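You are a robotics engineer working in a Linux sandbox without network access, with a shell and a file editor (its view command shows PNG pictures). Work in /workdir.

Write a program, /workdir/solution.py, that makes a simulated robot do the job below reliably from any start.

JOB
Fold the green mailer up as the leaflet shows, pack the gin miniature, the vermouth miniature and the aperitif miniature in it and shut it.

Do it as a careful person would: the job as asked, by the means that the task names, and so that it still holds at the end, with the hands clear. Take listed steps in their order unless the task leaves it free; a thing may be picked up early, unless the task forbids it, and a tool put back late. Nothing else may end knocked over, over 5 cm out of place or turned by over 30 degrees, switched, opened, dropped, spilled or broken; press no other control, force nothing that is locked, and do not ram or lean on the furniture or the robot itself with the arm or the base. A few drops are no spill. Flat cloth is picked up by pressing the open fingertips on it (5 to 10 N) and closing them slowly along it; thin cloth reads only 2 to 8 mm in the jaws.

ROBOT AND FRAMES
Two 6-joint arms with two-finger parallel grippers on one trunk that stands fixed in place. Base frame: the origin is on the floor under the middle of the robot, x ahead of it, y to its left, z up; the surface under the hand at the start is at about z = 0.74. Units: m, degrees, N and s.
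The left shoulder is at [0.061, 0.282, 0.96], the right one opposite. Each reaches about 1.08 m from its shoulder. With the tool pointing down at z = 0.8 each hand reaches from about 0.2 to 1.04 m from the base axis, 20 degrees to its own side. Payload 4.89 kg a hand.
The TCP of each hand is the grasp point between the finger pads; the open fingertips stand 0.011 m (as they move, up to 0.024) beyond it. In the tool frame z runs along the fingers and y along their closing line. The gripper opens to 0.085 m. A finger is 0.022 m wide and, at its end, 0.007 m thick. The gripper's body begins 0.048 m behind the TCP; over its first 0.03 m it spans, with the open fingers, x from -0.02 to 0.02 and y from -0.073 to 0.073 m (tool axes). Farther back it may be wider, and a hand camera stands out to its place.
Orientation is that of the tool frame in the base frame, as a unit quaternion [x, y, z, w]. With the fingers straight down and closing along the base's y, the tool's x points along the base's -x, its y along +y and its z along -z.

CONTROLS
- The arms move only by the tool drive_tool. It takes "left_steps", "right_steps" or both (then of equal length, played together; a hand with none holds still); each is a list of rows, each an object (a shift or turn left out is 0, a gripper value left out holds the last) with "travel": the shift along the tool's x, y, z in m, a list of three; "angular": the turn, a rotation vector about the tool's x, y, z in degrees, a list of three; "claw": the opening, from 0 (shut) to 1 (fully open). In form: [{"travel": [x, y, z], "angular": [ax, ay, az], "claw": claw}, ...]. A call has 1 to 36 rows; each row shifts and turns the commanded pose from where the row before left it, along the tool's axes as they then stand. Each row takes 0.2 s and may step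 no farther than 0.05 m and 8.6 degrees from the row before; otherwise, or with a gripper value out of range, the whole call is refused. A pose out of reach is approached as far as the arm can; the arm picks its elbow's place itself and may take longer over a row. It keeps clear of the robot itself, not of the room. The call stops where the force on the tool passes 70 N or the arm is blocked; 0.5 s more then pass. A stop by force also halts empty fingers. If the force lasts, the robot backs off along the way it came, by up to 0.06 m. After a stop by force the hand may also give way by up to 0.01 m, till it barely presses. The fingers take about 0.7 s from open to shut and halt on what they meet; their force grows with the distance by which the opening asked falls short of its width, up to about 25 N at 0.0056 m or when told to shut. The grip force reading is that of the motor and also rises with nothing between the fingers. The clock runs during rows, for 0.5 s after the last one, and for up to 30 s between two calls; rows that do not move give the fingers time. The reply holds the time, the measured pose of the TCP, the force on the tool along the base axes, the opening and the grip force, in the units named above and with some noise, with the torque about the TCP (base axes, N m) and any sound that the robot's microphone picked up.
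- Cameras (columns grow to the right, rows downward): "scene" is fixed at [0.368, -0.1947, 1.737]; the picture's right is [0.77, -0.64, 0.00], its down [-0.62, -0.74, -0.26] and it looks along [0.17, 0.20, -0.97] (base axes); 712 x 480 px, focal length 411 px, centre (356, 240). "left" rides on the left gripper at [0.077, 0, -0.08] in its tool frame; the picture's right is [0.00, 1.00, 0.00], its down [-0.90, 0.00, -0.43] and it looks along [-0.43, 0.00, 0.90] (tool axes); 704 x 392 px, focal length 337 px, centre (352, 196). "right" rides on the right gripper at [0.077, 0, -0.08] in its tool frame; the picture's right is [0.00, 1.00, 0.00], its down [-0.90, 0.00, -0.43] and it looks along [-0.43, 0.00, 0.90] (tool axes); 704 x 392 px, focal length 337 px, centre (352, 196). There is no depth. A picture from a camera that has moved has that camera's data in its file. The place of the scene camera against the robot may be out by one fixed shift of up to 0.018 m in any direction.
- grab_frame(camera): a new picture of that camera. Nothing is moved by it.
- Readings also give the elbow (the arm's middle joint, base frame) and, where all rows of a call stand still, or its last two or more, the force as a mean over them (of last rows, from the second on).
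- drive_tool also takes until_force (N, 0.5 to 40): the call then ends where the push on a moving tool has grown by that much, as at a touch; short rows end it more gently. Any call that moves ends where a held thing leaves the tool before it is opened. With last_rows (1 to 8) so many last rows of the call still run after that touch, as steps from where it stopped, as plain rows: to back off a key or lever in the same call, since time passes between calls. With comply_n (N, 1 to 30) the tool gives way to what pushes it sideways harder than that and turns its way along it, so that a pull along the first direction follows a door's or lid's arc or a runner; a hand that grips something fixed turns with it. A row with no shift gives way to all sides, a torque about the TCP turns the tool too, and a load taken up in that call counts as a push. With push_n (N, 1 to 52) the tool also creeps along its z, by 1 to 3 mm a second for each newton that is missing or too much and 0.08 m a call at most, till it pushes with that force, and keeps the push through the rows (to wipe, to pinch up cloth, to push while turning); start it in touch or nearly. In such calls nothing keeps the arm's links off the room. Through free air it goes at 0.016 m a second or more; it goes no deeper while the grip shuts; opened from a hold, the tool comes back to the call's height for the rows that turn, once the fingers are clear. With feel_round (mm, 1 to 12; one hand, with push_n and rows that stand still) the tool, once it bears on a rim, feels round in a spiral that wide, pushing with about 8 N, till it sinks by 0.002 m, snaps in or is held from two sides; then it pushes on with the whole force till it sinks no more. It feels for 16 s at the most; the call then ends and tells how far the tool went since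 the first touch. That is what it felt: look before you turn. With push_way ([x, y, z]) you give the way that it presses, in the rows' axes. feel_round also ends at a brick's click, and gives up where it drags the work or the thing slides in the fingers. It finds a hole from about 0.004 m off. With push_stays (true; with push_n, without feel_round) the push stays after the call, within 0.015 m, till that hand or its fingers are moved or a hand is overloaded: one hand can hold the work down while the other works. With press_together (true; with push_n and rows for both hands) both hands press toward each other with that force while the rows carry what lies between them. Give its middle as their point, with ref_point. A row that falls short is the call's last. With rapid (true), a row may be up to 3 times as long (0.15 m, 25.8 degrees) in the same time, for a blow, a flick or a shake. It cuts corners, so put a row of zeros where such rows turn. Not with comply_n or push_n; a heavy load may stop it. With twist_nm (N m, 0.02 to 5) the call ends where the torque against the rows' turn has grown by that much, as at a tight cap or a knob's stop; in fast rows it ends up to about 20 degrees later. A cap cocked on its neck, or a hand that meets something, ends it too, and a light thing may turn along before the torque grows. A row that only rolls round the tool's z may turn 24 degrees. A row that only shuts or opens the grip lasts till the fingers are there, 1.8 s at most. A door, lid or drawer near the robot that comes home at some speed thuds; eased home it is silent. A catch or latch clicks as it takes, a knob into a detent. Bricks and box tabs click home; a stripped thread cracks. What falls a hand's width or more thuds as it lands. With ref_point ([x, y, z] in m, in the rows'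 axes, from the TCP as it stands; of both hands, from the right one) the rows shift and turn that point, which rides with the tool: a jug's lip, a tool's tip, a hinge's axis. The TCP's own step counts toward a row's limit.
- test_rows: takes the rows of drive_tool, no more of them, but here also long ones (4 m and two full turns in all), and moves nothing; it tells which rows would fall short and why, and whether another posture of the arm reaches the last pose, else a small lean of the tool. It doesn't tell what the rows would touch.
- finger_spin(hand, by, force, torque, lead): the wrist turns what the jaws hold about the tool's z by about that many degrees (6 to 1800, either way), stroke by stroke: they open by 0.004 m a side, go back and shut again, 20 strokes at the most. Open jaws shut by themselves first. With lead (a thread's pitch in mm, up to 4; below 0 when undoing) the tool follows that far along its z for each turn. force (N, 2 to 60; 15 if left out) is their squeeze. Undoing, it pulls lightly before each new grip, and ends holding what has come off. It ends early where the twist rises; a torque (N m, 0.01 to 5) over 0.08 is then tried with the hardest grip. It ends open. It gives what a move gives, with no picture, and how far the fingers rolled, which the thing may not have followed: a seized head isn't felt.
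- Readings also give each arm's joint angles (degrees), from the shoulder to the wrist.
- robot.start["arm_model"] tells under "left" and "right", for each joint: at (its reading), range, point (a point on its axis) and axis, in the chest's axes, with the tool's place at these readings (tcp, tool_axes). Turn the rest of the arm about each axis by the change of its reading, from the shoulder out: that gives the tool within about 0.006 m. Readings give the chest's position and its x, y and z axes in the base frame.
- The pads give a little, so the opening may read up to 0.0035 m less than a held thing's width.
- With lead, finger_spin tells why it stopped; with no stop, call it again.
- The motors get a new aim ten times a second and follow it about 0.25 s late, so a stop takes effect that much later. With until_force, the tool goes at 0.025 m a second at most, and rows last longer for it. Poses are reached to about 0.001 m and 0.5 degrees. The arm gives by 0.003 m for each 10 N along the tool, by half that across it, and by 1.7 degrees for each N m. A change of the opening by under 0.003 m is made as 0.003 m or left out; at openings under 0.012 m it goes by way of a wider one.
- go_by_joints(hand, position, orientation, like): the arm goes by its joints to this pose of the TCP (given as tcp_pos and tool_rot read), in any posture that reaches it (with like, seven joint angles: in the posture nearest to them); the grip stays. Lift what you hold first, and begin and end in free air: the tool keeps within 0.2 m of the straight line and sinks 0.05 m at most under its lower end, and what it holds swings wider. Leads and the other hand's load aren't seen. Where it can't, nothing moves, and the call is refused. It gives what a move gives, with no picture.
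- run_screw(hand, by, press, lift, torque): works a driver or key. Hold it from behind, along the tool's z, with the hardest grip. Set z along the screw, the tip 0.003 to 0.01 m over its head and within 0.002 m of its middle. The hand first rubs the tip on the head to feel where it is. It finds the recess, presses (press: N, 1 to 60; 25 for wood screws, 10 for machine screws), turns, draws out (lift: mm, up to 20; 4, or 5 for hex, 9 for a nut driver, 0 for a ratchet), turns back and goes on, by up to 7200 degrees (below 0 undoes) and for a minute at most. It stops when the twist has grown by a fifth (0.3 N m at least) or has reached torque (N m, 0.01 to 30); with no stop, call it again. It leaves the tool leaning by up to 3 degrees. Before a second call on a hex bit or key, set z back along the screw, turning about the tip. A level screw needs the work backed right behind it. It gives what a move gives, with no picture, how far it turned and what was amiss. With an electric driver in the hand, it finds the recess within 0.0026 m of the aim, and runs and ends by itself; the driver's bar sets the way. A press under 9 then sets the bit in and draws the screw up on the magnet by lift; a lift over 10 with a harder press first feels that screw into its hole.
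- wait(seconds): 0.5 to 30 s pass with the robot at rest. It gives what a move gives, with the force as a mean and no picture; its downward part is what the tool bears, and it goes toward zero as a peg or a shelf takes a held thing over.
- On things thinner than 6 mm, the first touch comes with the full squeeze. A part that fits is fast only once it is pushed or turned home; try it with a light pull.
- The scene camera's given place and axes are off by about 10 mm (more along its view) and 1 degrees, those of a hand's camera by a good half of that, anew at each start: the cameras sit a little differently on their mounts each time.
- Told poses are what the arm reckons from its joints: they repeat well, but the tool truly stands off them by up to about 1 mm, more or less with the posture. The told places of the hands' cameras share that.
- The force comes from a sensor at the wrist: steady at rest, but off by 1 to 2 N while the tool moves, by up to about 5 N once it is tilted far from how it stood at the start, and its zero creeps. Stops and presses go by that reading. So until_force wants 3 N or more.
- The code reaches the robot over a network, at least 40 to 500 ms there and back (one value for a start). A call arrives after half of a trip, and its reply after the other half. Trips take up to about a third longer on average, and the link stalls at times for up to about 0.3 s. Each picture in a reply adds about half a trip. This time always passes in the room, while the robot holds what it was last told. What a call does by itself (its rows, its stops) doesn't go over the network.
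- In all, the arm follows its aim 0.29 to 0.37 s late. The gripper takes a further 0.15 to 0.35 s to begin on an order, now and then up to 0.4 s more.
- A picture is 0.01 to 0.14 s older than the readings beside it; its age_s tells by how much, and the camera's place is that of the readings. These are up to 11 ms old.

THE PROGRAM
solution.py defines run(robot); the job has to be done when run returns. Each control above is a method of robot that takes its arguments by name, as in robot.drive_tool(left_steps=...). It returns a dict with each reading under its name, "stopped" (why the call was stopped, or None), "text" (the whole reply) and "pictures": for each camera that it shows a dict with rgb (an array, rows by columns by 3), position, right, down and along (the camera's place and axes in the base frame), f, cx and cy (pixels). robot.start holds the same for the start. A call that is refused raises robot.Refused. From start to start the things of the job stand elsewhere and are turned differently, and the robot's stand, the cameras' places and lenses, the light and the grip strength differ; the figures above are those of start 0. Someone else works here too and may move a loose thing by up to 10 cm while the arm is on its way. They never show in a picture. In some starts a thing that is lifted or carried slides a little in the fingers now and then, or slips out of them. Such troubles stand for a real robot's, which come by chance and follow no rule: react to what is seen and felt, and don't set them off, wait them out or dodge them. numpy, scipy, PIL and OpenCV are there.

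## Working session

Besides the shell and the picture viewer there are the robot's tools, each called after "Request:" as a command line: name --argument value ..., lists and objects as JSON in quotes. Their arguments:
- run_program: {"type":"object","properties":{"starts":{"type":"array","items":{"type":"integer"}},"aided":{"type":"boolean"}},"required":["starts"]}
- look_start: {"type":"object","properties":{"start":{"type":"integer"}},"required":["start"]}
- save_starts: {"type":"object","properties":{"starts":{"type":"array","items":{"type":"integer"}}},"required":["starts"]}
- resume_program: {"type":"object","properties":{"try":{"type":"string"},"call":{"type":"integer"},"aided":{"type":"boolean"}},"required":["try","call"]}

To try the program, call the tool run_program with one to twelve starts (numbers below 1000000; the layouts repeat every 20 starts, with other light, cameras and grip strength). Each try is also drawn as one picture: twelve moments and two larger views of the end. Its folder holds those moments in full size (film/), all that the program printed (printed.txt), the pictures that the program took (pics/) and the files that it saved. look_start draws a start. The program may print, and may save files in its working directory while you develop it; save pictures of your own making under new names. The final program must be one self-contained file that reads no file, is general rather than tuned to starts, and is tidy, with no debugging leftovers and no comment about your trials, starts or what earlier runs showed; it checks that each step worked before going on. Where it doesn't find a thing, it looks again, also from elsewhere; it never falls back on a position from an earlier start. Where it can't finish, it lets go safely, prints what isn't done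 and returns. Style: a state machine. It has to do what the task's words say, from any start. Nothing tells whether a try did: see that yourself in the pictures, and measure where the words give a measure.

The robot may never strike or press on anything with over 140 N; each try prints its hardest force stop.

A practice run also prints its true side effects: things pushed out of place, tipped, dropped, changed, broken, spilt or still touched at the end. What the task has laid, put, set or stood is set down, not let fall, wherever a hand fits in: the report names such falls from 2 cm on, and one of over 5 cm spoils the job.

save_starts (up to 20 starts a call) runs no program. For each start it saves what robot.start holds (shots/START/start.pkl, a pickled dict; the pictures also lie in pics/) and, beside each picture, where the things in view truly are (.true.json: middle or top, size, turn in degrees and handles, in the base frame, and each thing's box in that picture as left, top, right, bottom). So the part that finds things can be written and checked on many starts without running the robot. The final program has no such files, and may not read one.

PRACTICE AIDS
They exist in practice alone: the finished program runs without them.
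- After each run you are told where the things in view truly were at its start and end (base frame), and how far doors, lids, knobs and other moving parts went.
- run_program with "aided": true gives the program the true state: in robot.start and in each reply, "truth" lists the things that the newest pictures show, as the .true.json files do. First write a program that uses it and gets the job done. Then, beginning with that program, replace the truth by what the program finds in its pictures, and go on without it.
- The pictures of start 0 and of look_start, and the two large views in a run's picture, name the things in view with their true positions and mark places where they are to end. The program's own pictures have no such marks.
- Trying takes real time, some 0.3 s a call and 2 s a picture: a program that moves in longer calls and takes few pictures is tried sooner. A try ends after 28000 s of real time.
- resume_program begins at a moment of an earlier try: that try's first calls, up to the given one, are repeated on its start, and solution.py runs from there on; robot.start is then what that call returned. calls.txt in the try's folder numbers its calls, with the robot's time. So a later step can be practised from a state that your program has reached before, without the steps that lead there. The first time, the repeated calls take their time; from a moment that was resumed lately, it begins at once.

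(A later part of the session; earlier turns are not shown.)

```bash
cd /workdir; dev/mk -q; python3 -m pyflakes solution.py 2>/dev/null | head; cat src/b_card.py src/c_eyes.py
```

```text
# ---------------------------------------------------------------- the mailer's shape

def oblong(x0, x1, y0, y1):
    return [(x0, y0), (x1, y0), (x1, y1), (x0, y1)]


def make_panels():
    """{name: (parent, point on its crease, direction away from the crease, outline)} of the flat blank."""
    front = [(-90, -124), (-10, -124), (-7, -117), (0, -114), (7, -117), (10, -124), (90, -124), (90, -59), (-90, -59)]
    tuck = [(77, 238.7), (77, 279), (73, 288), (66, 295), (57, 298)]
    ear = [(90, 62), (141, 62.5), (144.5, 66.5), (144.5, 106), (119, 120), (90, 122)]
    wing = [(82, 126), (101, 132), (112, 141), (124, 154), (137.5, 174), (137.5, 212.5), (82, 232.5)]
    panels = {
        "floor": ("table", (0, 59), (0, -1), oblong(-93.4, 93.4, -59, 59)),
        "front": ("floor", (0, -59), (0, -1), front),
        "back": ("floor", (0, 59), (0, 1), oblong(-90, 90, 59, 124)),
        "lid": ("back", (0, 124), (0, 1), oblong(-82, 82, 124, 238.7)),
        "tuck": ("lid", (0, 238.7), (0, 1), tuck + [(-x, y) for x, y in tuck[::-1]]),
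    }
    for side in SIDES:
        for name, parent, crease, outline in (
                ("front ear", "front", 90, [(x, -y) for x, y in ear]),
                ("back ear", "back", 90, ear),
                ("wing", "lid", 82, wing),
                ("outer", "floor", 93.4, oblong(93.4, 158.4, -60.5, 60.5)),
                ("top", ("outer", side), 158.4, oblong(158.4, 165, -57, 57)),
                ("inner", ("top", side), 165, [(165, -56), (228, -53.5), (228, 53.5), (165, 56)])):
            panels[name, side] = (parent, (side * crease, 0), (side, 0), [(side * x, y) for x, y in outline])
    return panels


def rim_points(outline, spacing=7):
    """Points along an outline, each with a second one a step further along and a third a step outside."""
    corners = np.array(outline, float)
    sense = np.sign(cv2.contourArea(np.float32(corners), oriented=True))
    points = []
    for start, end in zip(corners, np.roll(corners, -1, axis=0)):
        length = np.linalg.norm(end - start)
        along = (end - start) / length
        count = max(1, round(length / spacing))
        for share in (np.arange(count) + 0.5) / count:
            point = start + share * (end - start)
            points.append([point, point + along, point + sense * np.array([along[1], -along[0]])])
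    return np.array(points)


PANELS = make_panels()
OUTLINES = {name: np.array(panel[3], float) for name, panel in PANELS.items()}
RIMS = {name: rim_points(outline) for name, outline in OUTLINES.items()}
HALF_CARD = 1.5


class Mailer:
    """Where the mailer stands and how far each crease is folded."""

    def __init__(self, frame, angles=()):
        self.frame, self.angles = frame, dict(angles)
        self.places = {"table": (frame.axes, frame.to_base([0, 0, HALF_CARD]))}
        for name, (parent, point, way, _) in PANELS.items():
            axes, origin = self.places[parent]
            fold = turn(way[1] * self[name], -way[0] * self[name])
            crease = np.array([*point, 0.0])
            self.places[name] = (axes @ fold, origin + axes @ (crease - fold @ crease))

    def __getitem__(self, name):
        return self.angles.get(name, 0.0)

    def folded(self, angles):
        """This mailer with other angles; a crease whose angle is None counts as untouched."""
        return Mailer(self.frame, {name: angle for name, angle in {**self.angles, **angles}.items() if angle is not None})

    def on_face(self, name, points, eye):
        """Points of the flat blank, as they lie on that face of a panel which is turned to the eye."""
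        axes, origin = self.places[name]
        return points @ axes[:, :2].T + origin + axes[:, 2] * np.copysign(HALF_CARD, (eye - origin) @ axes[:, 2])


# ---------------------------------------------------------------- pictures

class View:
    """One picture, with its pixels sorted by colour against that of the table's wood."""

    def __init__(self, camera, picture, wood):
        self.camera = camera
        self.told_axes = np.array([picture[key] for key in ("right", "down", "along")], float)
        self.told_eye = 1000 * np.array(picture["position"], float)
        self.focal, self.centre = picture["f"], np.array([picture["cx"], picture["cy"]]) - 0.5
        self.correct(np.zeros(6))
        self.rgb = cv2.GaussianBlur(np.float32(picture["rgb"]), (0, 0), 0.7)
        red, green, blue = np.moveaxis(np.log(self.rgb + 4), 2, 0)
        if camera not in wood:
            woody = (green - red < -0.1) & (green - blue > 0.2) & (self.rgb[..., 0] > 60)
            wood[camera] = [np.median(tone[woody]) for tone in (green - red, green - blue, self.rgb[..., 1])]
        self.greener = green - red - wood[camera][0]
        self.yellower = green - blue - wood[camera][1]
        self.wood_light = wood[camera][2]
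        self.card = (self.greener > 0.36) & (self.yellower > -0.27) & (self.rgb[..., 1] > 12)
        self.table = (abs(self.greener) < 0.13) & (abs(self.yellower) < 0.18) & (self.rgb[..., 0] > 25)
        self.shade = green

    def correct(self, error):
        """Allow for the camera's mounting error: a shift and a turn in its own axes."""
        self.eye = self.told_eye + error[:3] @ self.told_axes
        self.axes = turn(*error[3:]) @ self.told_axes

    def project(self, points):
        local = (points - self.eye) @ self.axes.T
        return self.focal * local[..., :2] / np.maximum(local[..., 2:], 20) + self.centre

    @staticmethod
    def sample(image, pixels, outside=0.0):
        """The image's values at an array (rows, columns, 2) of pixel places."""
        pixels = np.float32(np.clip(pixels, -1e4, 1e4))
        return cv2.remap(np.float32(image), pixels, None, cv2.INTER_LINEAR, borderValue=outside)

    def silhouette(self, mailer):
        """The picture that this mailer would give, with a number from 1 up for each panel."""
        mask = np.zeros(self.card.shape, np.uint8)
        floor, *faces = (mailer.on_face(name, outline, self.eye) for name, outline in OUTLINES.items())
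        faces.sort(key=lambda face: -np.linalg.norm(face.mean(axis=0) - self.eye))
        for number, face in enumerate([floor, *faces], 1):
            cv2.fillPoly(mask, [np.int32(np.round(8 * np.clip(self.project(face), -3000, 3000)))], number, shift=3)
        return mask

    def cover(self, mailer):
        """The areas (mm2) inside this mailer's outline that show evenly lit panels, and that show the table."""
        mask = self.silhouette(mailer)
        x, y, width, height = cv2.boundingRect(mask)
        mask, card, table, shade = (image[y:y + height, x:x + width] for image in (mask, self.card, self.table, self.shade))
        inside = mask > 0
        panel, shade = mask[inside & card], shade[inside & card]
        typical = np.bincount(panel, shade) / np.maximum(np.bincount(panel), 1)
        even = np.sum(1 / (1 + 3 * (shade - typical[panel]) ** 2))
        scale = np.linalg.norm(self.eye - mailer.frame.origin) / self.focal
        return np.array([even, np.count_nonzero(inside & table)]) * scale ** 2

    def edges(self, mailer, reach):
        """Where the card's outline is seen against the table, within reach (pixels) of this mailer's.

        Gives {panel: (points of the blank, normals in the picture, pixels found)}.
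        """
        mask = self.silhouette(mailer)
        offsets = np.arange(-reach - 3, reach + 3.1, 0.5)
        found = {}
        for name, rim in RIMS.items():
            pixel, along, outside = np.moveaxis(self.project(mailer.on_face(name, rim, self.eye)), 1, 0)
            normal = (along - pixel)[:, ::-1] * [1, -1]
            length = np.linalg.norm(normal, axis=1, keepdims=True) + 1e-9
            width = np.sum(normal / length * (outside - pixel), axis=1, keepdims=True)
            normal *= np.sign(width) / length
            free = self.sample(mask, pixel[:, None] + normal[:, None] * [[2.5], [5]], 1.0).max(axis=1) == 0
            keep = np.flatnonzero(free & (abs(width[:, 0]) > 0.15 * length[:, 0]))
            if not len(keep):
                continue
            line = pixel[keep, None] + normal[keep, None] * offsets[:, None]
            colour = self.sample(self.rgb, line)
            tone, card, table = colour[..., 1] - colour[..., 0], *(self.sample(m, line) for m in (self.card, self.table))
            slope = tone[:, 4:-8] - tone[:, 8:-4]
            valid = (card[:, 1:-11] > 0.5) & (np.maximum(table[:, 10:-2], table[:, 12:]) > 0.5)
            best = np.argmax(np.where(valid, slope, 0) / (1 + (offsets[6:-6] / reach) ** 2), axis=1)
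            rows = np.flatnonzero(valid[np.arange(len(keep)), best])
            near = best[rows, None] + np.arange(3, 9)
            drop = np.maximum(tone[rows[:, None], near] - tone[rows[:, None], near + 1], 0) + 1e-6
            offset = np.sum(drop * (offsets[near] + 0.25), axis=1) / drop.sum(axis=1)
            keep = keep[rows]
            found[name] = (rim[keep, 0], normal[keep], pixel[keep] + normal[keep] * offset[:, None])
        return found

    def misfit(self, mailer, edges):
        parts = [np.sum((self.project(mailer.on_face(name, points, self.eye)) - pixels) * normals, axis=1)
                 for name, (points, normals, pixels) in edges.items()]
        return np.concatenate(parts + [np.zeros(0)])


def agreement(views, mailer):
    return np.subtract(*sum(view.cover(mailer) for view in views))


def fit_outlines(arrange, start, spread, reaches):
    """The parameters near start that lay the model on the outlines seen, and the share that fits.

    arrange(parameters) gives the pairs of view and mailer; spread is each parameter's uncertainty.
    """
    start, spread = np.array(start, float), np.array(spread, float)
    guess, error = start.copy(), np.zeros(0)
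    for reach in reaches:
        edges = [view.edges(mailer, reach) for view, mailer in arrange(guess)]

        def misfit(parameters):
            return np.concatenate([view.misfit(mailer, marks)
                                   for (view, mailer), marks in zip(arrange(parameters), edges)])

        before = misfit(guess)
        slopes = np.array([misfit(guess + 0.01 * unit) - before for unit in np.eye(len(guess))]).T / 0.01
        step = np.zeros(len(guess))
        for scale in reach / np.array([1.5, 3, 4, 5, 5]):
            weight = 0.3 / (1 + ((before + slopes @ step) / scale) ** 2) ** 2
            step = -np.linalg.solve((slopes.T * weight) @ slopes + np.diag(spread ** -2),
                                    (slopes.T * weight) @ before + (guess - start) / spread ** 2)
        guess, error = guess + step, before + slopes @ step
    return guess, np.sum(abs(error) < 1.5) / max(len(error), 80)


CELL = 4.0
GRID = np.stack(np.meshgrid(np.arange(100, 1200, CELL), np.arange(-700, 750, CELL), indexing="ij"), axis=-1)


def from_above(view, image, height=0.0):
    """An image of the view, laid on the grid at this height over the table."""
    points = np.dstack([GRID, np.full(GRID.shape[:2], TABLE + height)])
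    return view.sample(image, view.project(points))


def paint(polygons, corner=GRID[0, 0], shape=GRID.shape[:2]):
    """A map of the grid, or of a part that starts at corner, that is 1 inside these polygons."""
    mask = np.zeros(shape, np.uint8)
    for polygon in polygons:
        cells = (np.asarray(polygon)[:, :2] - corner) / CELL
        cv2.fillPoly(mask, [np.int32(np.round(8 * cells[:, ::-1]))], 1, shift=3)
    return mask


def stamp(polygons):
    """A small map of polygons that are given round the origin."""
    return paint(polygons, np.array([-85, -85]) * CELL, (171, 171))


def under(scores, pattern):
    """For each cell of the grid, the sum of scores under a stamp whose origin lies there."""
    return cv2.filter2D(np.float32(scores), -1, np.float32(pattern), borderType=cv2.BORDER_CONSTANT)


def peak(scores):
    """The highest of the grid's scores and its place."""
    cell = np.unravel_index(np.argmax(scores), scores.shape)
    return (scores[cell], *GRID[cell])


class Eyes:
    """Takes pictures and finds the mailer in them."""

    def __init__(self, robot):
        self.robot = robot
        self.wood = {}
        self.errors = {camera: np.zeros(6) for camera in ("scene", "left", "right")}

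    def look(self, *cameras):
        views = []
        for camera in cameras or self.errors:
            view = View(camera, self.robot.grab_frame(camera=camera)["pictures"][camera], self.wood)
            view.correct(self.errors[camera])
            views.append(view)
        return views

    @staticmethod
    def search(views, mailer, yaws):
        """The best coarse place on the whole table for a mailer folded like this one."""
        scores = np.clip(sum(from_above(view, np.float32(view.card) - view.table) for view in views), -1, 1)
        eye, best = views[0].eye, (-np.inf,)
        for yaw in yaws:
            trial = Mailer(Frame(*mailer.frame.xy, yaw), mailer.angles)
            faces = [trial.on_face(name, outline, eye) for name, outline in OUTLINES.items()]
            shadows = [eye + (face - eye) * (eye[2] - TABLE) / (eye[2] - face[:, 2:]) for face in faces]
            best = max(best, (*peak(under(scores, stamp([part - trial.frame.origin for part in shadows]))), yaw))
        return Mailer(Frame(*best[1:]), mailer.angles)

    def calibrate(self, shots, frames):
        """Find the cameras' mounting errors from sets of views of the flat blank, lying near frames."""
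        def arrange(parameters):
            for views, place in zip(shots, parameters[18:].reshape(-1, 3)):
                mailer = Mailer(Frame(*place))
                for view in views:
                    view.correct(parameters[:18].reshape(3, 6)[list(self.errors).index(view.camera)])
                    yield view, mailer

        start = [*np.concatenate(list(self.errors.values())), *np.ravel([[*f.xy, f.yaw] for f in frames])]
        spread = [14] * 3 + [1] * 3 + ([5] * 3 + [0.6] * 3) * 2 + [50, 50, 10] * len(shots)
        fitted, share = fit_outlines(arrange, start, spread, (20, 20, 14, 10, 6, 4, 3, 3))
        self.errors = dict(zip(self.errors, fitted[:18].reshape(3, 6)))
        return [mailer for _, mailer in arrange(fitted)][-1], share

    @staticmethod
    def refine(views, mailer, spreads, reaches=(12, 8, 5, 3, 3)):
        """Fit the mailer's place, and the angles named in spreads, to its outline in the views."""
        def build(parameters):
            return Mailer(Frame(*parameters[:3]), {**mailer.angles, **dict(zip(spreads, parameters[3:]))})

        start = [*mailer.frame.xy, mailer.frame.yaw, *(mailer[name] for name in spreads)]
        fitted, share = fit_outlines(lambda parameters: zip(views, [build(parameters)] * len(views)),
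                                     start, [30, 30, 10, *spreads.values()], reaches)
        return build(fitted), share

    def recognise(self, views, mailer, outcomes, yaws):
        """The mailer after a move that may have shifted it, and may have left the angles of one of the outcomes."""
        moved = [name for name in PANELS if any(name in outcome for outcome in outcomes)]
        spreads = {**dict.fromkeys(mailer.angles, 2), **dict.fromkeys(moved, 8)}
        trials = [mailer.folded(outcome) for outcome in outcomes]
        trials += [self.search(views[:1], trial, yaws) for trial in trials]
        trials = [self.refine(views, trial, dict.fromkeys(moved, 8), (16, 12, 8, 5))[0] for trial in trials]
        best = max(trials, key=lambda trial: agreement(views, trial))
        for reach in (120, 30):
            for name in moved:
                angles = [angle for angle in best[name] + np.linspace(-reach, reach, 17) if -40 < angle < 125]
                best = max((best.folded({name: angle}) for angle in angles + [best[name]]),
                           key=lambda trial: agreement(views, trial) - 4 * abs(trial[name] - best[name]))
            best, share = self.refine(views, best, spreads, (8, 5, 3, 3))
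        return best, share
```

Request:
run_program --starts '[20]' --aided true

```text
start 20: the program ran to its end; ended at 905 s after 375 calls; force stops 0; side effects: none; picture: runs/085_start20/film.png
truly, at the start (base frame, m): green mailer middle [0.614, -0.12, 0.742], turned -14.0 degrees; gin miniature middle [0.52, 0.189, 0.75], turned -7.0 degrees; green mailer inside top [0.615, -0.116, 0.743], turned -14.0 degrees; vermouth miniature middle [0.805, 0.244, 0.75], turned -55.0 degrees; aperitif miniature middle [0.559, -0.345, 0.75], turned 149.0 degrees; green mailer right front ear middle [0.705, -0.236, 0.742], turned to -0.0 degrees (shut 90.0, open 0.0); green mailer tuck flap middle [0.679, 0.14, 0.742], turned to 0.0 degrees (shut 90.0, open 0.0); green mailer left lid wing middle [0.556, 0.082, 0.742], turned to 0.0 degrees (shut 90.0, open 0.0); green mailer front wall middle [0.592, -0.209, 0.742], turned to -0.0 degrees (shut 90.0, open 0.0); green mailer right wall top middle [0.771, -0.159, 0.742], turned to -0.0 degrees (shut 90.0, open 0.0); green mailer right outer wall middle [0.737, -0.151, 0.742], turned to -0.0 degrees (shut 90.0, open 0.0); green mailer right inner wall middle [0.806, -0.168, 0.742], turned to -0.0 degrees (shut 90.0, open 0.0); green mailer lid middle [0.658, 0.056, 0.742], turned to 0.0 degrees (shut 90.0, open 0.0); green mailer left back ear middle [0.523, -0.004, 0.742], turned to -0.0 degrees (shut 90.0, open 0.0); green mailer back wall middle [0.637, -0.031, 0.742], turned to -0.1 degrees (shut 90.0, open 0.0); green mailer right lid wing middle [0.761, 0.031, 0.742], turned to -0.0 degrees (shut 90.0, open 0.0)
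truly, at the end (base frame, m): green mailer right wall top middle [0.605, -0.092, 0.807], turned to 88.6 degrees (shut 90.0, open 0.0); green mailer left wall top middle [0.599, 0.088, 0.807], turned to 89.5 degrees (shut 90.0, open 0.0); green mailer right outer wall middle [0.605, -0.096, 0.774], turned to 89.6 degrees (shut 90.0, open 0.0); green mailer left outer wall middle [0.599, 0.091, 0.774], turned to 89.6 degrees (shut 90.0, open 0.0); green mailer right lid wing middle [0.606, -0.084, 0.78], turned to 90.1 degrees (shut 90.0, open 0.0); green mailer left lid wing middle [0.6, 0.079, 0.78], turned to 91.1 degrees (shut 90.0, open 0.0); green mailer right inner wall middle [0.605, -0.088, 0.775], turned to 90.7 degrees (shut 90.0, open 0.0); green mailer left inner wall middle [0.599, 0.084, 0.775], turned to 89.9 degrees (shut 90.0, open 0.0); green mailer lid middle [0.603, -0.002, 0.804], turned to 91.5 degrees (shut 90.0, open 0.0); green mailer back wall middle [0.661, 0.0, 0.774], turned to 90.8 degrees (shut 90.0, open 0.0); green mailer front wall middle [0.543, -0.004, 0.774], turned to 89.6 degrees (shut 90.0, open 0.0); copper tray middle [0.645, 0.495, 0.751], turned -90.0 degrees
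truly, parts that move: green mailer right front ear turns from 90 (shut) to 0 (open) degrees: -0 at the start, -27.9 to 163.7 on the way, 89.5 at the end; green mailer tuck flap turns from 90 (shut) to 0 (open) degrees: 0 at the start, 0 to 107.8 on the way, 88.1 at the end; green mailer left lid wing turns from 90 (shut) to 0 (open) degrees: 0 at the start, 0 to 172 on the way, 91.1 at the end; green mailer front wall turns from 90 (shut) to 0 (open) degrees: -0 at the start, -0 to 148.4 on the way, 89.6 at the end; green mailer right wall top turns from 90 (shut) to 0 (open) degrees: -0 at the start, -0 to 98.9 on the way, 88.6 at the end; green mailer right outer wall turns from 90 (shut) to 0 (open) degrees: -0 at the start, -0 to 90.4 on the way, 89.6 at the end; green mailer right inner wall turns from 90 (shut) to 0 (open) degrees: -0 at the start, -0 to 109.8 on the way, 90.7 at the end; green mailer lid turns from 90 (shut) to 0 (open) degrees: 0 at the start, -1.9 to 91.5 on the way, 91.5 at the end
```

```bash
cd /workdir; dev/SS; cat runs/085_start20/log.txt | cut -c1-220; cat src/d_bottles.py src/e_room.py
```

```text
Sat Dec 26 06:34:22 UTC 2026
== 085_start20
END done t=904 {}
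#29 place 614,-120,-14  || err 0.3,-0.0,-0.0   
#45 place 614,-120,-14  || err 0.3,-0.1,0.0   
#61 place 614,-120,-14  || err 0.2,-0.1,0.0   
#72 place 585,-1,-90  || err 0.7,-0.5,0.0   
#102 walls 593,-0,-88 B=39 F=45 || err 0.2,-0.6,-0.2 B=37 F=45 L=4  
#125 upright 600,1,-86 B=89 F=89 lBE=-14 lFE=-13 rBE=-14 rFE=-13 || err 0.4,-0.3,-0.3 B=86 F=88 lBE=-12 lFE=-13 rBE=-12 rFE=-13  
#141 ears 600,1,-86 B=80 F=81 rBE=84 rFE=86 || err 0.4,-0.1,-0.4 B=78 F=80 rBE=84 rFE=86  
#157 ears 600,0,-86 lBE=90 lFE=83 || err 0.7,0.4,-0.3 lBE=90 lFE=85  
#173 square 601,1,-87 B=89 F=90 || err 0.4,-0.3,0.5 B=87 F=89  
#196 sides 601,1,-87 rI=3 rT=18 || err 0.4,0.2,0.4 rO=14 rT=19  
#222 sides 602,1,-87 rI=90 rO=89 rT=78 || err 0.3,-0.3,-0.2 rBE=90 rFE=90 rI=90 rO=90 rT=89  heard: click, click
#243 sides 602,0,-87 lI=10 lT=11 || err -0.3,0.4,-0.1 lI=3 lO=16 lT=18  
#269 sides 604,-2,-87 lI=90 lO=88 lT=89 || err 1.4,0.5,0.2 B=89 lFE=90 lI=90 lO=90 lT=90  heard: click, click
#289 pack 604,-2,-87  || err 1.3,0.8,0.2  g 50,7,13/180 
    gin in 51,7/-178
#309 pack 604,-2,-87  || err 1.4,0.9,0.2  g 50,7,13/180 v -51,6,13/180 
    vermouth in -51,5/-180
#327 pack 604,-3,-87  || err 1.7,0.8,0.2  g 50,7,13/180 v -51,6,13/180 a -0,5,13/-0 
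    aperitif in -0,6/0
#338 wings 602,-2,-86 rW=89 || err 0.7,0.2,-0.5 rW=92  
#349 wings 603,-3,-87 lW=90 || err 0.6,1.0,-0.1 L=2 lW=91  
#375 lid 602,-3,-88 L=89 T=86 || err 1.5,0.2,-0.1 L=92 T=88  
END done t=904 {}


# ---------------------------------------------------------------- the miniatures

BOTTLES = ("gin", "vermouth", "aperitif")
Find = namedtuple("Find", "score name frame")


def bottle_parts():
    """Points on a lying miniature, whose neck is its +y, and on the ground round it."""
    x, y = (grid.ravel() for grid in np.meshgrid(np.arange(-45, 46, 2.5), np.arange(-70, 71, 2.5)))
    outside = np.maximum(abs(x) - np.interp(y, [14.5, 28.5], [22, 7]), abs(y) - 48.5)
    label = (abs(x) < 16.5) & (abs(y + 18.5) < 18)
    points = np.c_[x, y, np.interp(y, [14.5, 28.5], [20, 16])]
    return {"label": points[label], "glass": points[(outside < 0) & ~label & (y < 30)],
            "ends": points[(outside < -1) & (abs(y) > 30)],
            "ring": points[(outside > 4) & (outside < 10)],
            "flanks": points[(outside > 4) & (abs(x) < 23) & (abs(y - 38) < 11)]}


BOTTLE_PARTS = bottle_parts()


def lattice(*axes):
    return np.stack(np.meshgrid(*axes), axis=-1).reshape(-1, len(axes))


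class BottleFinder:
    """Looks for miniatures in one view: a white label on coloured glass, with table or card round it.

    With boxed it looks inside the mailer, where nothing brown can be wood.
    """

    def __init__(self, view, boxed=False):
        self.view, self.height = view, 2 * HALF_CARD * boxed
        greener, yellower, light = view.greener, view.yellower, view.rgb[..., 1] / view.wood_light
        ground = view.card if boxed else view.table | view.card
        self.glass = {"gin": (yellower < -0.42) & (greener > 0.2) & ~ground,
                      "vermouth": (abs(greener + 0.42) < 0.26) & (light < 0.6),
                      "aperitif": (greener < -0.68) | ((greener < -0.25) & (light > 0.6) & (yellower < 0))}
        if boxed:
            self.glass["vermouth"] = (greener < 0.25) & (yellower > -0.4) & (light * np.exp(-greener) < 0.9)
            self.glass["aperitif"] = (greener < -0.2) & ~self.glass["vermouth"]
        label = (abs(greener - 0.2) < 0.2) & (abs(yellower + 0.27) < 0.2) & (light > 0.7) & ~ground
        masks = {"label": label, "glass": np.any(list(self.glass.values()), axis=0),
                 "ends": ~ground, "ring": ground, "flanks": ground}
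        self.masks = {part: np.float32(mask) for part, mask in masks.items()}

    def share(self, mask, part, places, sparse=1):
        """For each place (x, y, yaw), the share of this part of a miniature that lies in the mask."""
        cos, sin = cosd(places[:, 2:]), sind(places[:, 2:])
        x, y, z = BOTTLE_PARTS[part][::sparse].T
        points = np.dstack([places[:, :1] + cos * x - sin * y, places[:, 1:2] + sin * x + cos * y,
                            np.broadcast_to(TABLE + self.height + z, (len(places), len(z)))])
        values = self.view.sample(mask, self.view.project(points))
        if part in ("ring", "flanks"):  # the ground shows past the top edge or past the bottom edge
            values = np.maximum(values, self.view.sample(mask, self.view.project(points - [0, 0, 16])))
        return values.mean(axis=1)

    def fit(self, places, masks):
        """The find near one of these places whose parts lie best in their masks; a perfect fit scores 1."""
        def best_of(trials, sparse):
            shares = np.array([self.share(mask, part, trials, sparse) for part, mask in masks.items()])
            scores = np.prod(shares + 0.25, axis=0) / 1.25 ** len(masks)
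            return trials[np.argmax(scores)], scores.max()

        def polished(place):
            for size in (4, 4, 3, 2, 2, 1, 1, 0.5):
                place, score = best_of(place + lattice(*[(-size, 0, size)] * 3) * [1, 1, 1.5], 1)
            return place, score

        first = polished(best_of(places, 7)[0])
        flipped = Frame(*first[0]).shifted(0, -37, 180)
        place, score = max(first, polished(np.array([*flipped.xy, flipped.yaw])), key=lambda fit: fit[1])
        shares = {name: self.share(mask, "glass", place[None])[0] for name, mask in self.glass.items()}
        name = max(shares, key=shares.get)
        return Find(score if shares[name] > 0.12 else 0.0, name, Frame(*place))

    def inside(self, frame, name):
        """The likeliest find of this miniature on the floor of a mailer."""
        places = lattice(range(-63, 64, 7), range(-35, 36, 7), range(0, 360, 15)) * 1.0
        places[:, :2], places[:, 2] = frame.to_base(places * [1, 1, 0])[:, :2], places[:, 2] + frame.yaw
        masks = {**self.masks, "glass": np.float32(self.glass[name])}
        del masks["ring"]
        return self.fit(places, masks)

    def search(self):
        """The likeliest finds on the whole table."""
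        glass, label, ground = (from_above(self.view, self.masks[part], 20) for part in ("glass", "label", "ring"))
        promise = np.sqrt(cv2.GaussianBlur(glass, (0, 0), 5) * (cv2.GaussianBlur(label, (0, 0), 4) + 0.03))
        promise *= cv2.blur(ground, (35, 35)) ** 2
        offsets = np.arange(-24, 25, 8)
        for _ in range(7):
            place = peak(promise)[1:]
            promise[np.linalg.norm(GRID - place, axis=2) < 48] = 0
            yield self.fit(lattice(offsets, offsets, range(0, 360, 15)) + [*place, 0], self.masks)


def find_bottles(views, known=()):
    """{name: frame} of the miniatures in these views; only a clear find overrules a known frame."""
    found = {}
    for find in sorted((find for view in views for find in BottleFinder(view).search()), key=lambda f: -f.score):
        apart = all(np.linalg.norm(find.frame.xy - frame.xy) > 40 for frame in found.values())
        if find.score > (0.65 if find.name in known else 0.3) and find.name not in found and apart:
            found[find.name] = find.frame
    return {**dict(known), **found}


# ---------------------------------------------------------------- room on the table

MIDDLE = 57.0  # y of the flat blank's middle
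WORK_ZONE = [oblong(-300, 300, -45, 45), oblong(-200, 200, -175, 285), oblong(-150, 150, 285, 300)]
SQUARE = -90.0  # the mailer's yaw when its front faces the robot


def placed(frame, polygons):
    return [frame.to_base(np.c_[polygon, np.zeros(len(polygon))]) for polygon in polygons]


def footprint(frame, margin):
    """The map of a miniature with a margin round it."""
    return paint(placed(frame, [oblong(-22 - margin, 22 + margin, -48 - margin, 48 + margin)]))


def notches(sense):
    """The opposite notches in which two fingertips, bearing on the ears' ends, turn the blank in this sense."""
    return np.array([[158.5, 70.8 * sense, 0], [-158.5, -70.8 * sense, 0]])


class Room:
    """The part of the table that is bare but for the things of the job."""

    def __init__(self, views, mailer, bottles):
        self.seen = from_above(views[0], np.ones(views[0].table.shape)) > 0.99
        lit = [view.card | view.table & (view.rgb[..., 1] > 0.45 * view.wood_light) for view in views]
        bare = np.max([from_above(view, mask) for view, mask in zip(views, lit)], axis=0) > 0.5
        blank = paint(placed(mailer.frame, OUTLINES.values()))
        things = cv2.dilate(blank, np.ones((5, 5))) + sum(footprint(frame, 18) for frame in bottles.values())
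        bare = cv2.morphologyEx(cv2.medianBlur(np.uint8(bare | (things > 0)), 3), cv2.MORPH_OPEN, np.ones((7, 7)))
        parts = cv2.connectedComponents(bare, connectivity=4)[1]
        bare = parts == np.median(parts[blank > 0])
        across = bare.any(axis=0) & ~blank.any(axis=0) & (abs(GRID[0, :, 1]) < 450)
        self.front = np.percentile(GRID[np.argmax(bare, axis=0)[across], 0, 0], 30)
        self.bare = bare & (GRID[..., 0] > self.front)

    def workplace(self):
        """A frame square to the robot and within its reach, with room to turn and fold the blank."""
        circle = [248 * ray(angle) + [0, MIDDLE] for angle in range(0, 360, 10)]
        zone = stamp(placed(Frame(0, 0, SQUARE), WORK_ZONE + [circle]))
        x, y = np.moveaxis(GRID, 2, 0)
        blocked = cv2.GaussianBlur(np.float32(self.seen & ~self.bare & (x > self.front + 25)), (0, 0), 2)
        cost = under(blocked, zone) + abs(x - 550) / 10 + abs(y) / 4
        cost[(x < np.clip(self.front + 148, 455, 640)) | (x > 650) | (abs(y) > 90)] = np.inf
        return Frame(*peak(-cost)[1:], SQUARE)

    def margin(self, frame, sense):
        """How far inside the table's front edge the nearer of two notches lies."""
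        return frame.to_base(notches(sense))[:, 0].min() - self.front

    def route(self, start, goal):
        """The frames of a blank that slides to goal and then turns, with its notches over the table."""
        angle, turning = wrap(goal.yaw - start.yaw), []
        for part in np.linspace(0, angle, 2 + int(abs(angle) / 6)):
            frame = Frame(*goal.shifted(0, MIDDLE).xy, start.yaw + part).shifted(0, -MIDDLE)
            short = max(0, 28 - self.margin(frame, 1), 28 - self.margin(frame, -1))
            turning.append(Frame(*(frame.xy + [short, 0]), frame.yaw))
        count = 1 + int(np.linalg.norm(turning[0].xy - start.xy) / 25)
        return [Frame(*xy, start.yaw) for xy in np.linspace(start.xy, turning[0].xy, count, endpoint=False)] + turning

    def parking(self, side, near, keep_out, others):
        """The nearest place with room for a miniature and the fingers of this hand, or None."""
        clear = np.uint8(self.bare & (sum(footprint(frame, 5) for frame in others) == 0))
        room = cv2.erode(clear, np.ones((31, 29)), borderValue=0) & cv2.erode(np.uint8(keep_out == 0), np.ones((29, 17)))
        reach = np.linalg.norm(GRID - [60, -420 * side], axis=2)
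        clearance = CELL * cv2.distanceTransform(room, cv2.DIST_L2, 3)
        cost = np.linalg.norm(GRID - near, axis=2) - 5 * np.minimum(clearance, 25)
        cost[(room == 0) | (reach < 400) | (reach > 870) | (GRID[..., 0] < 380)] = np.inf
        score, *place = peak(-cost)
        return place if np.isfinite(score) else None
```

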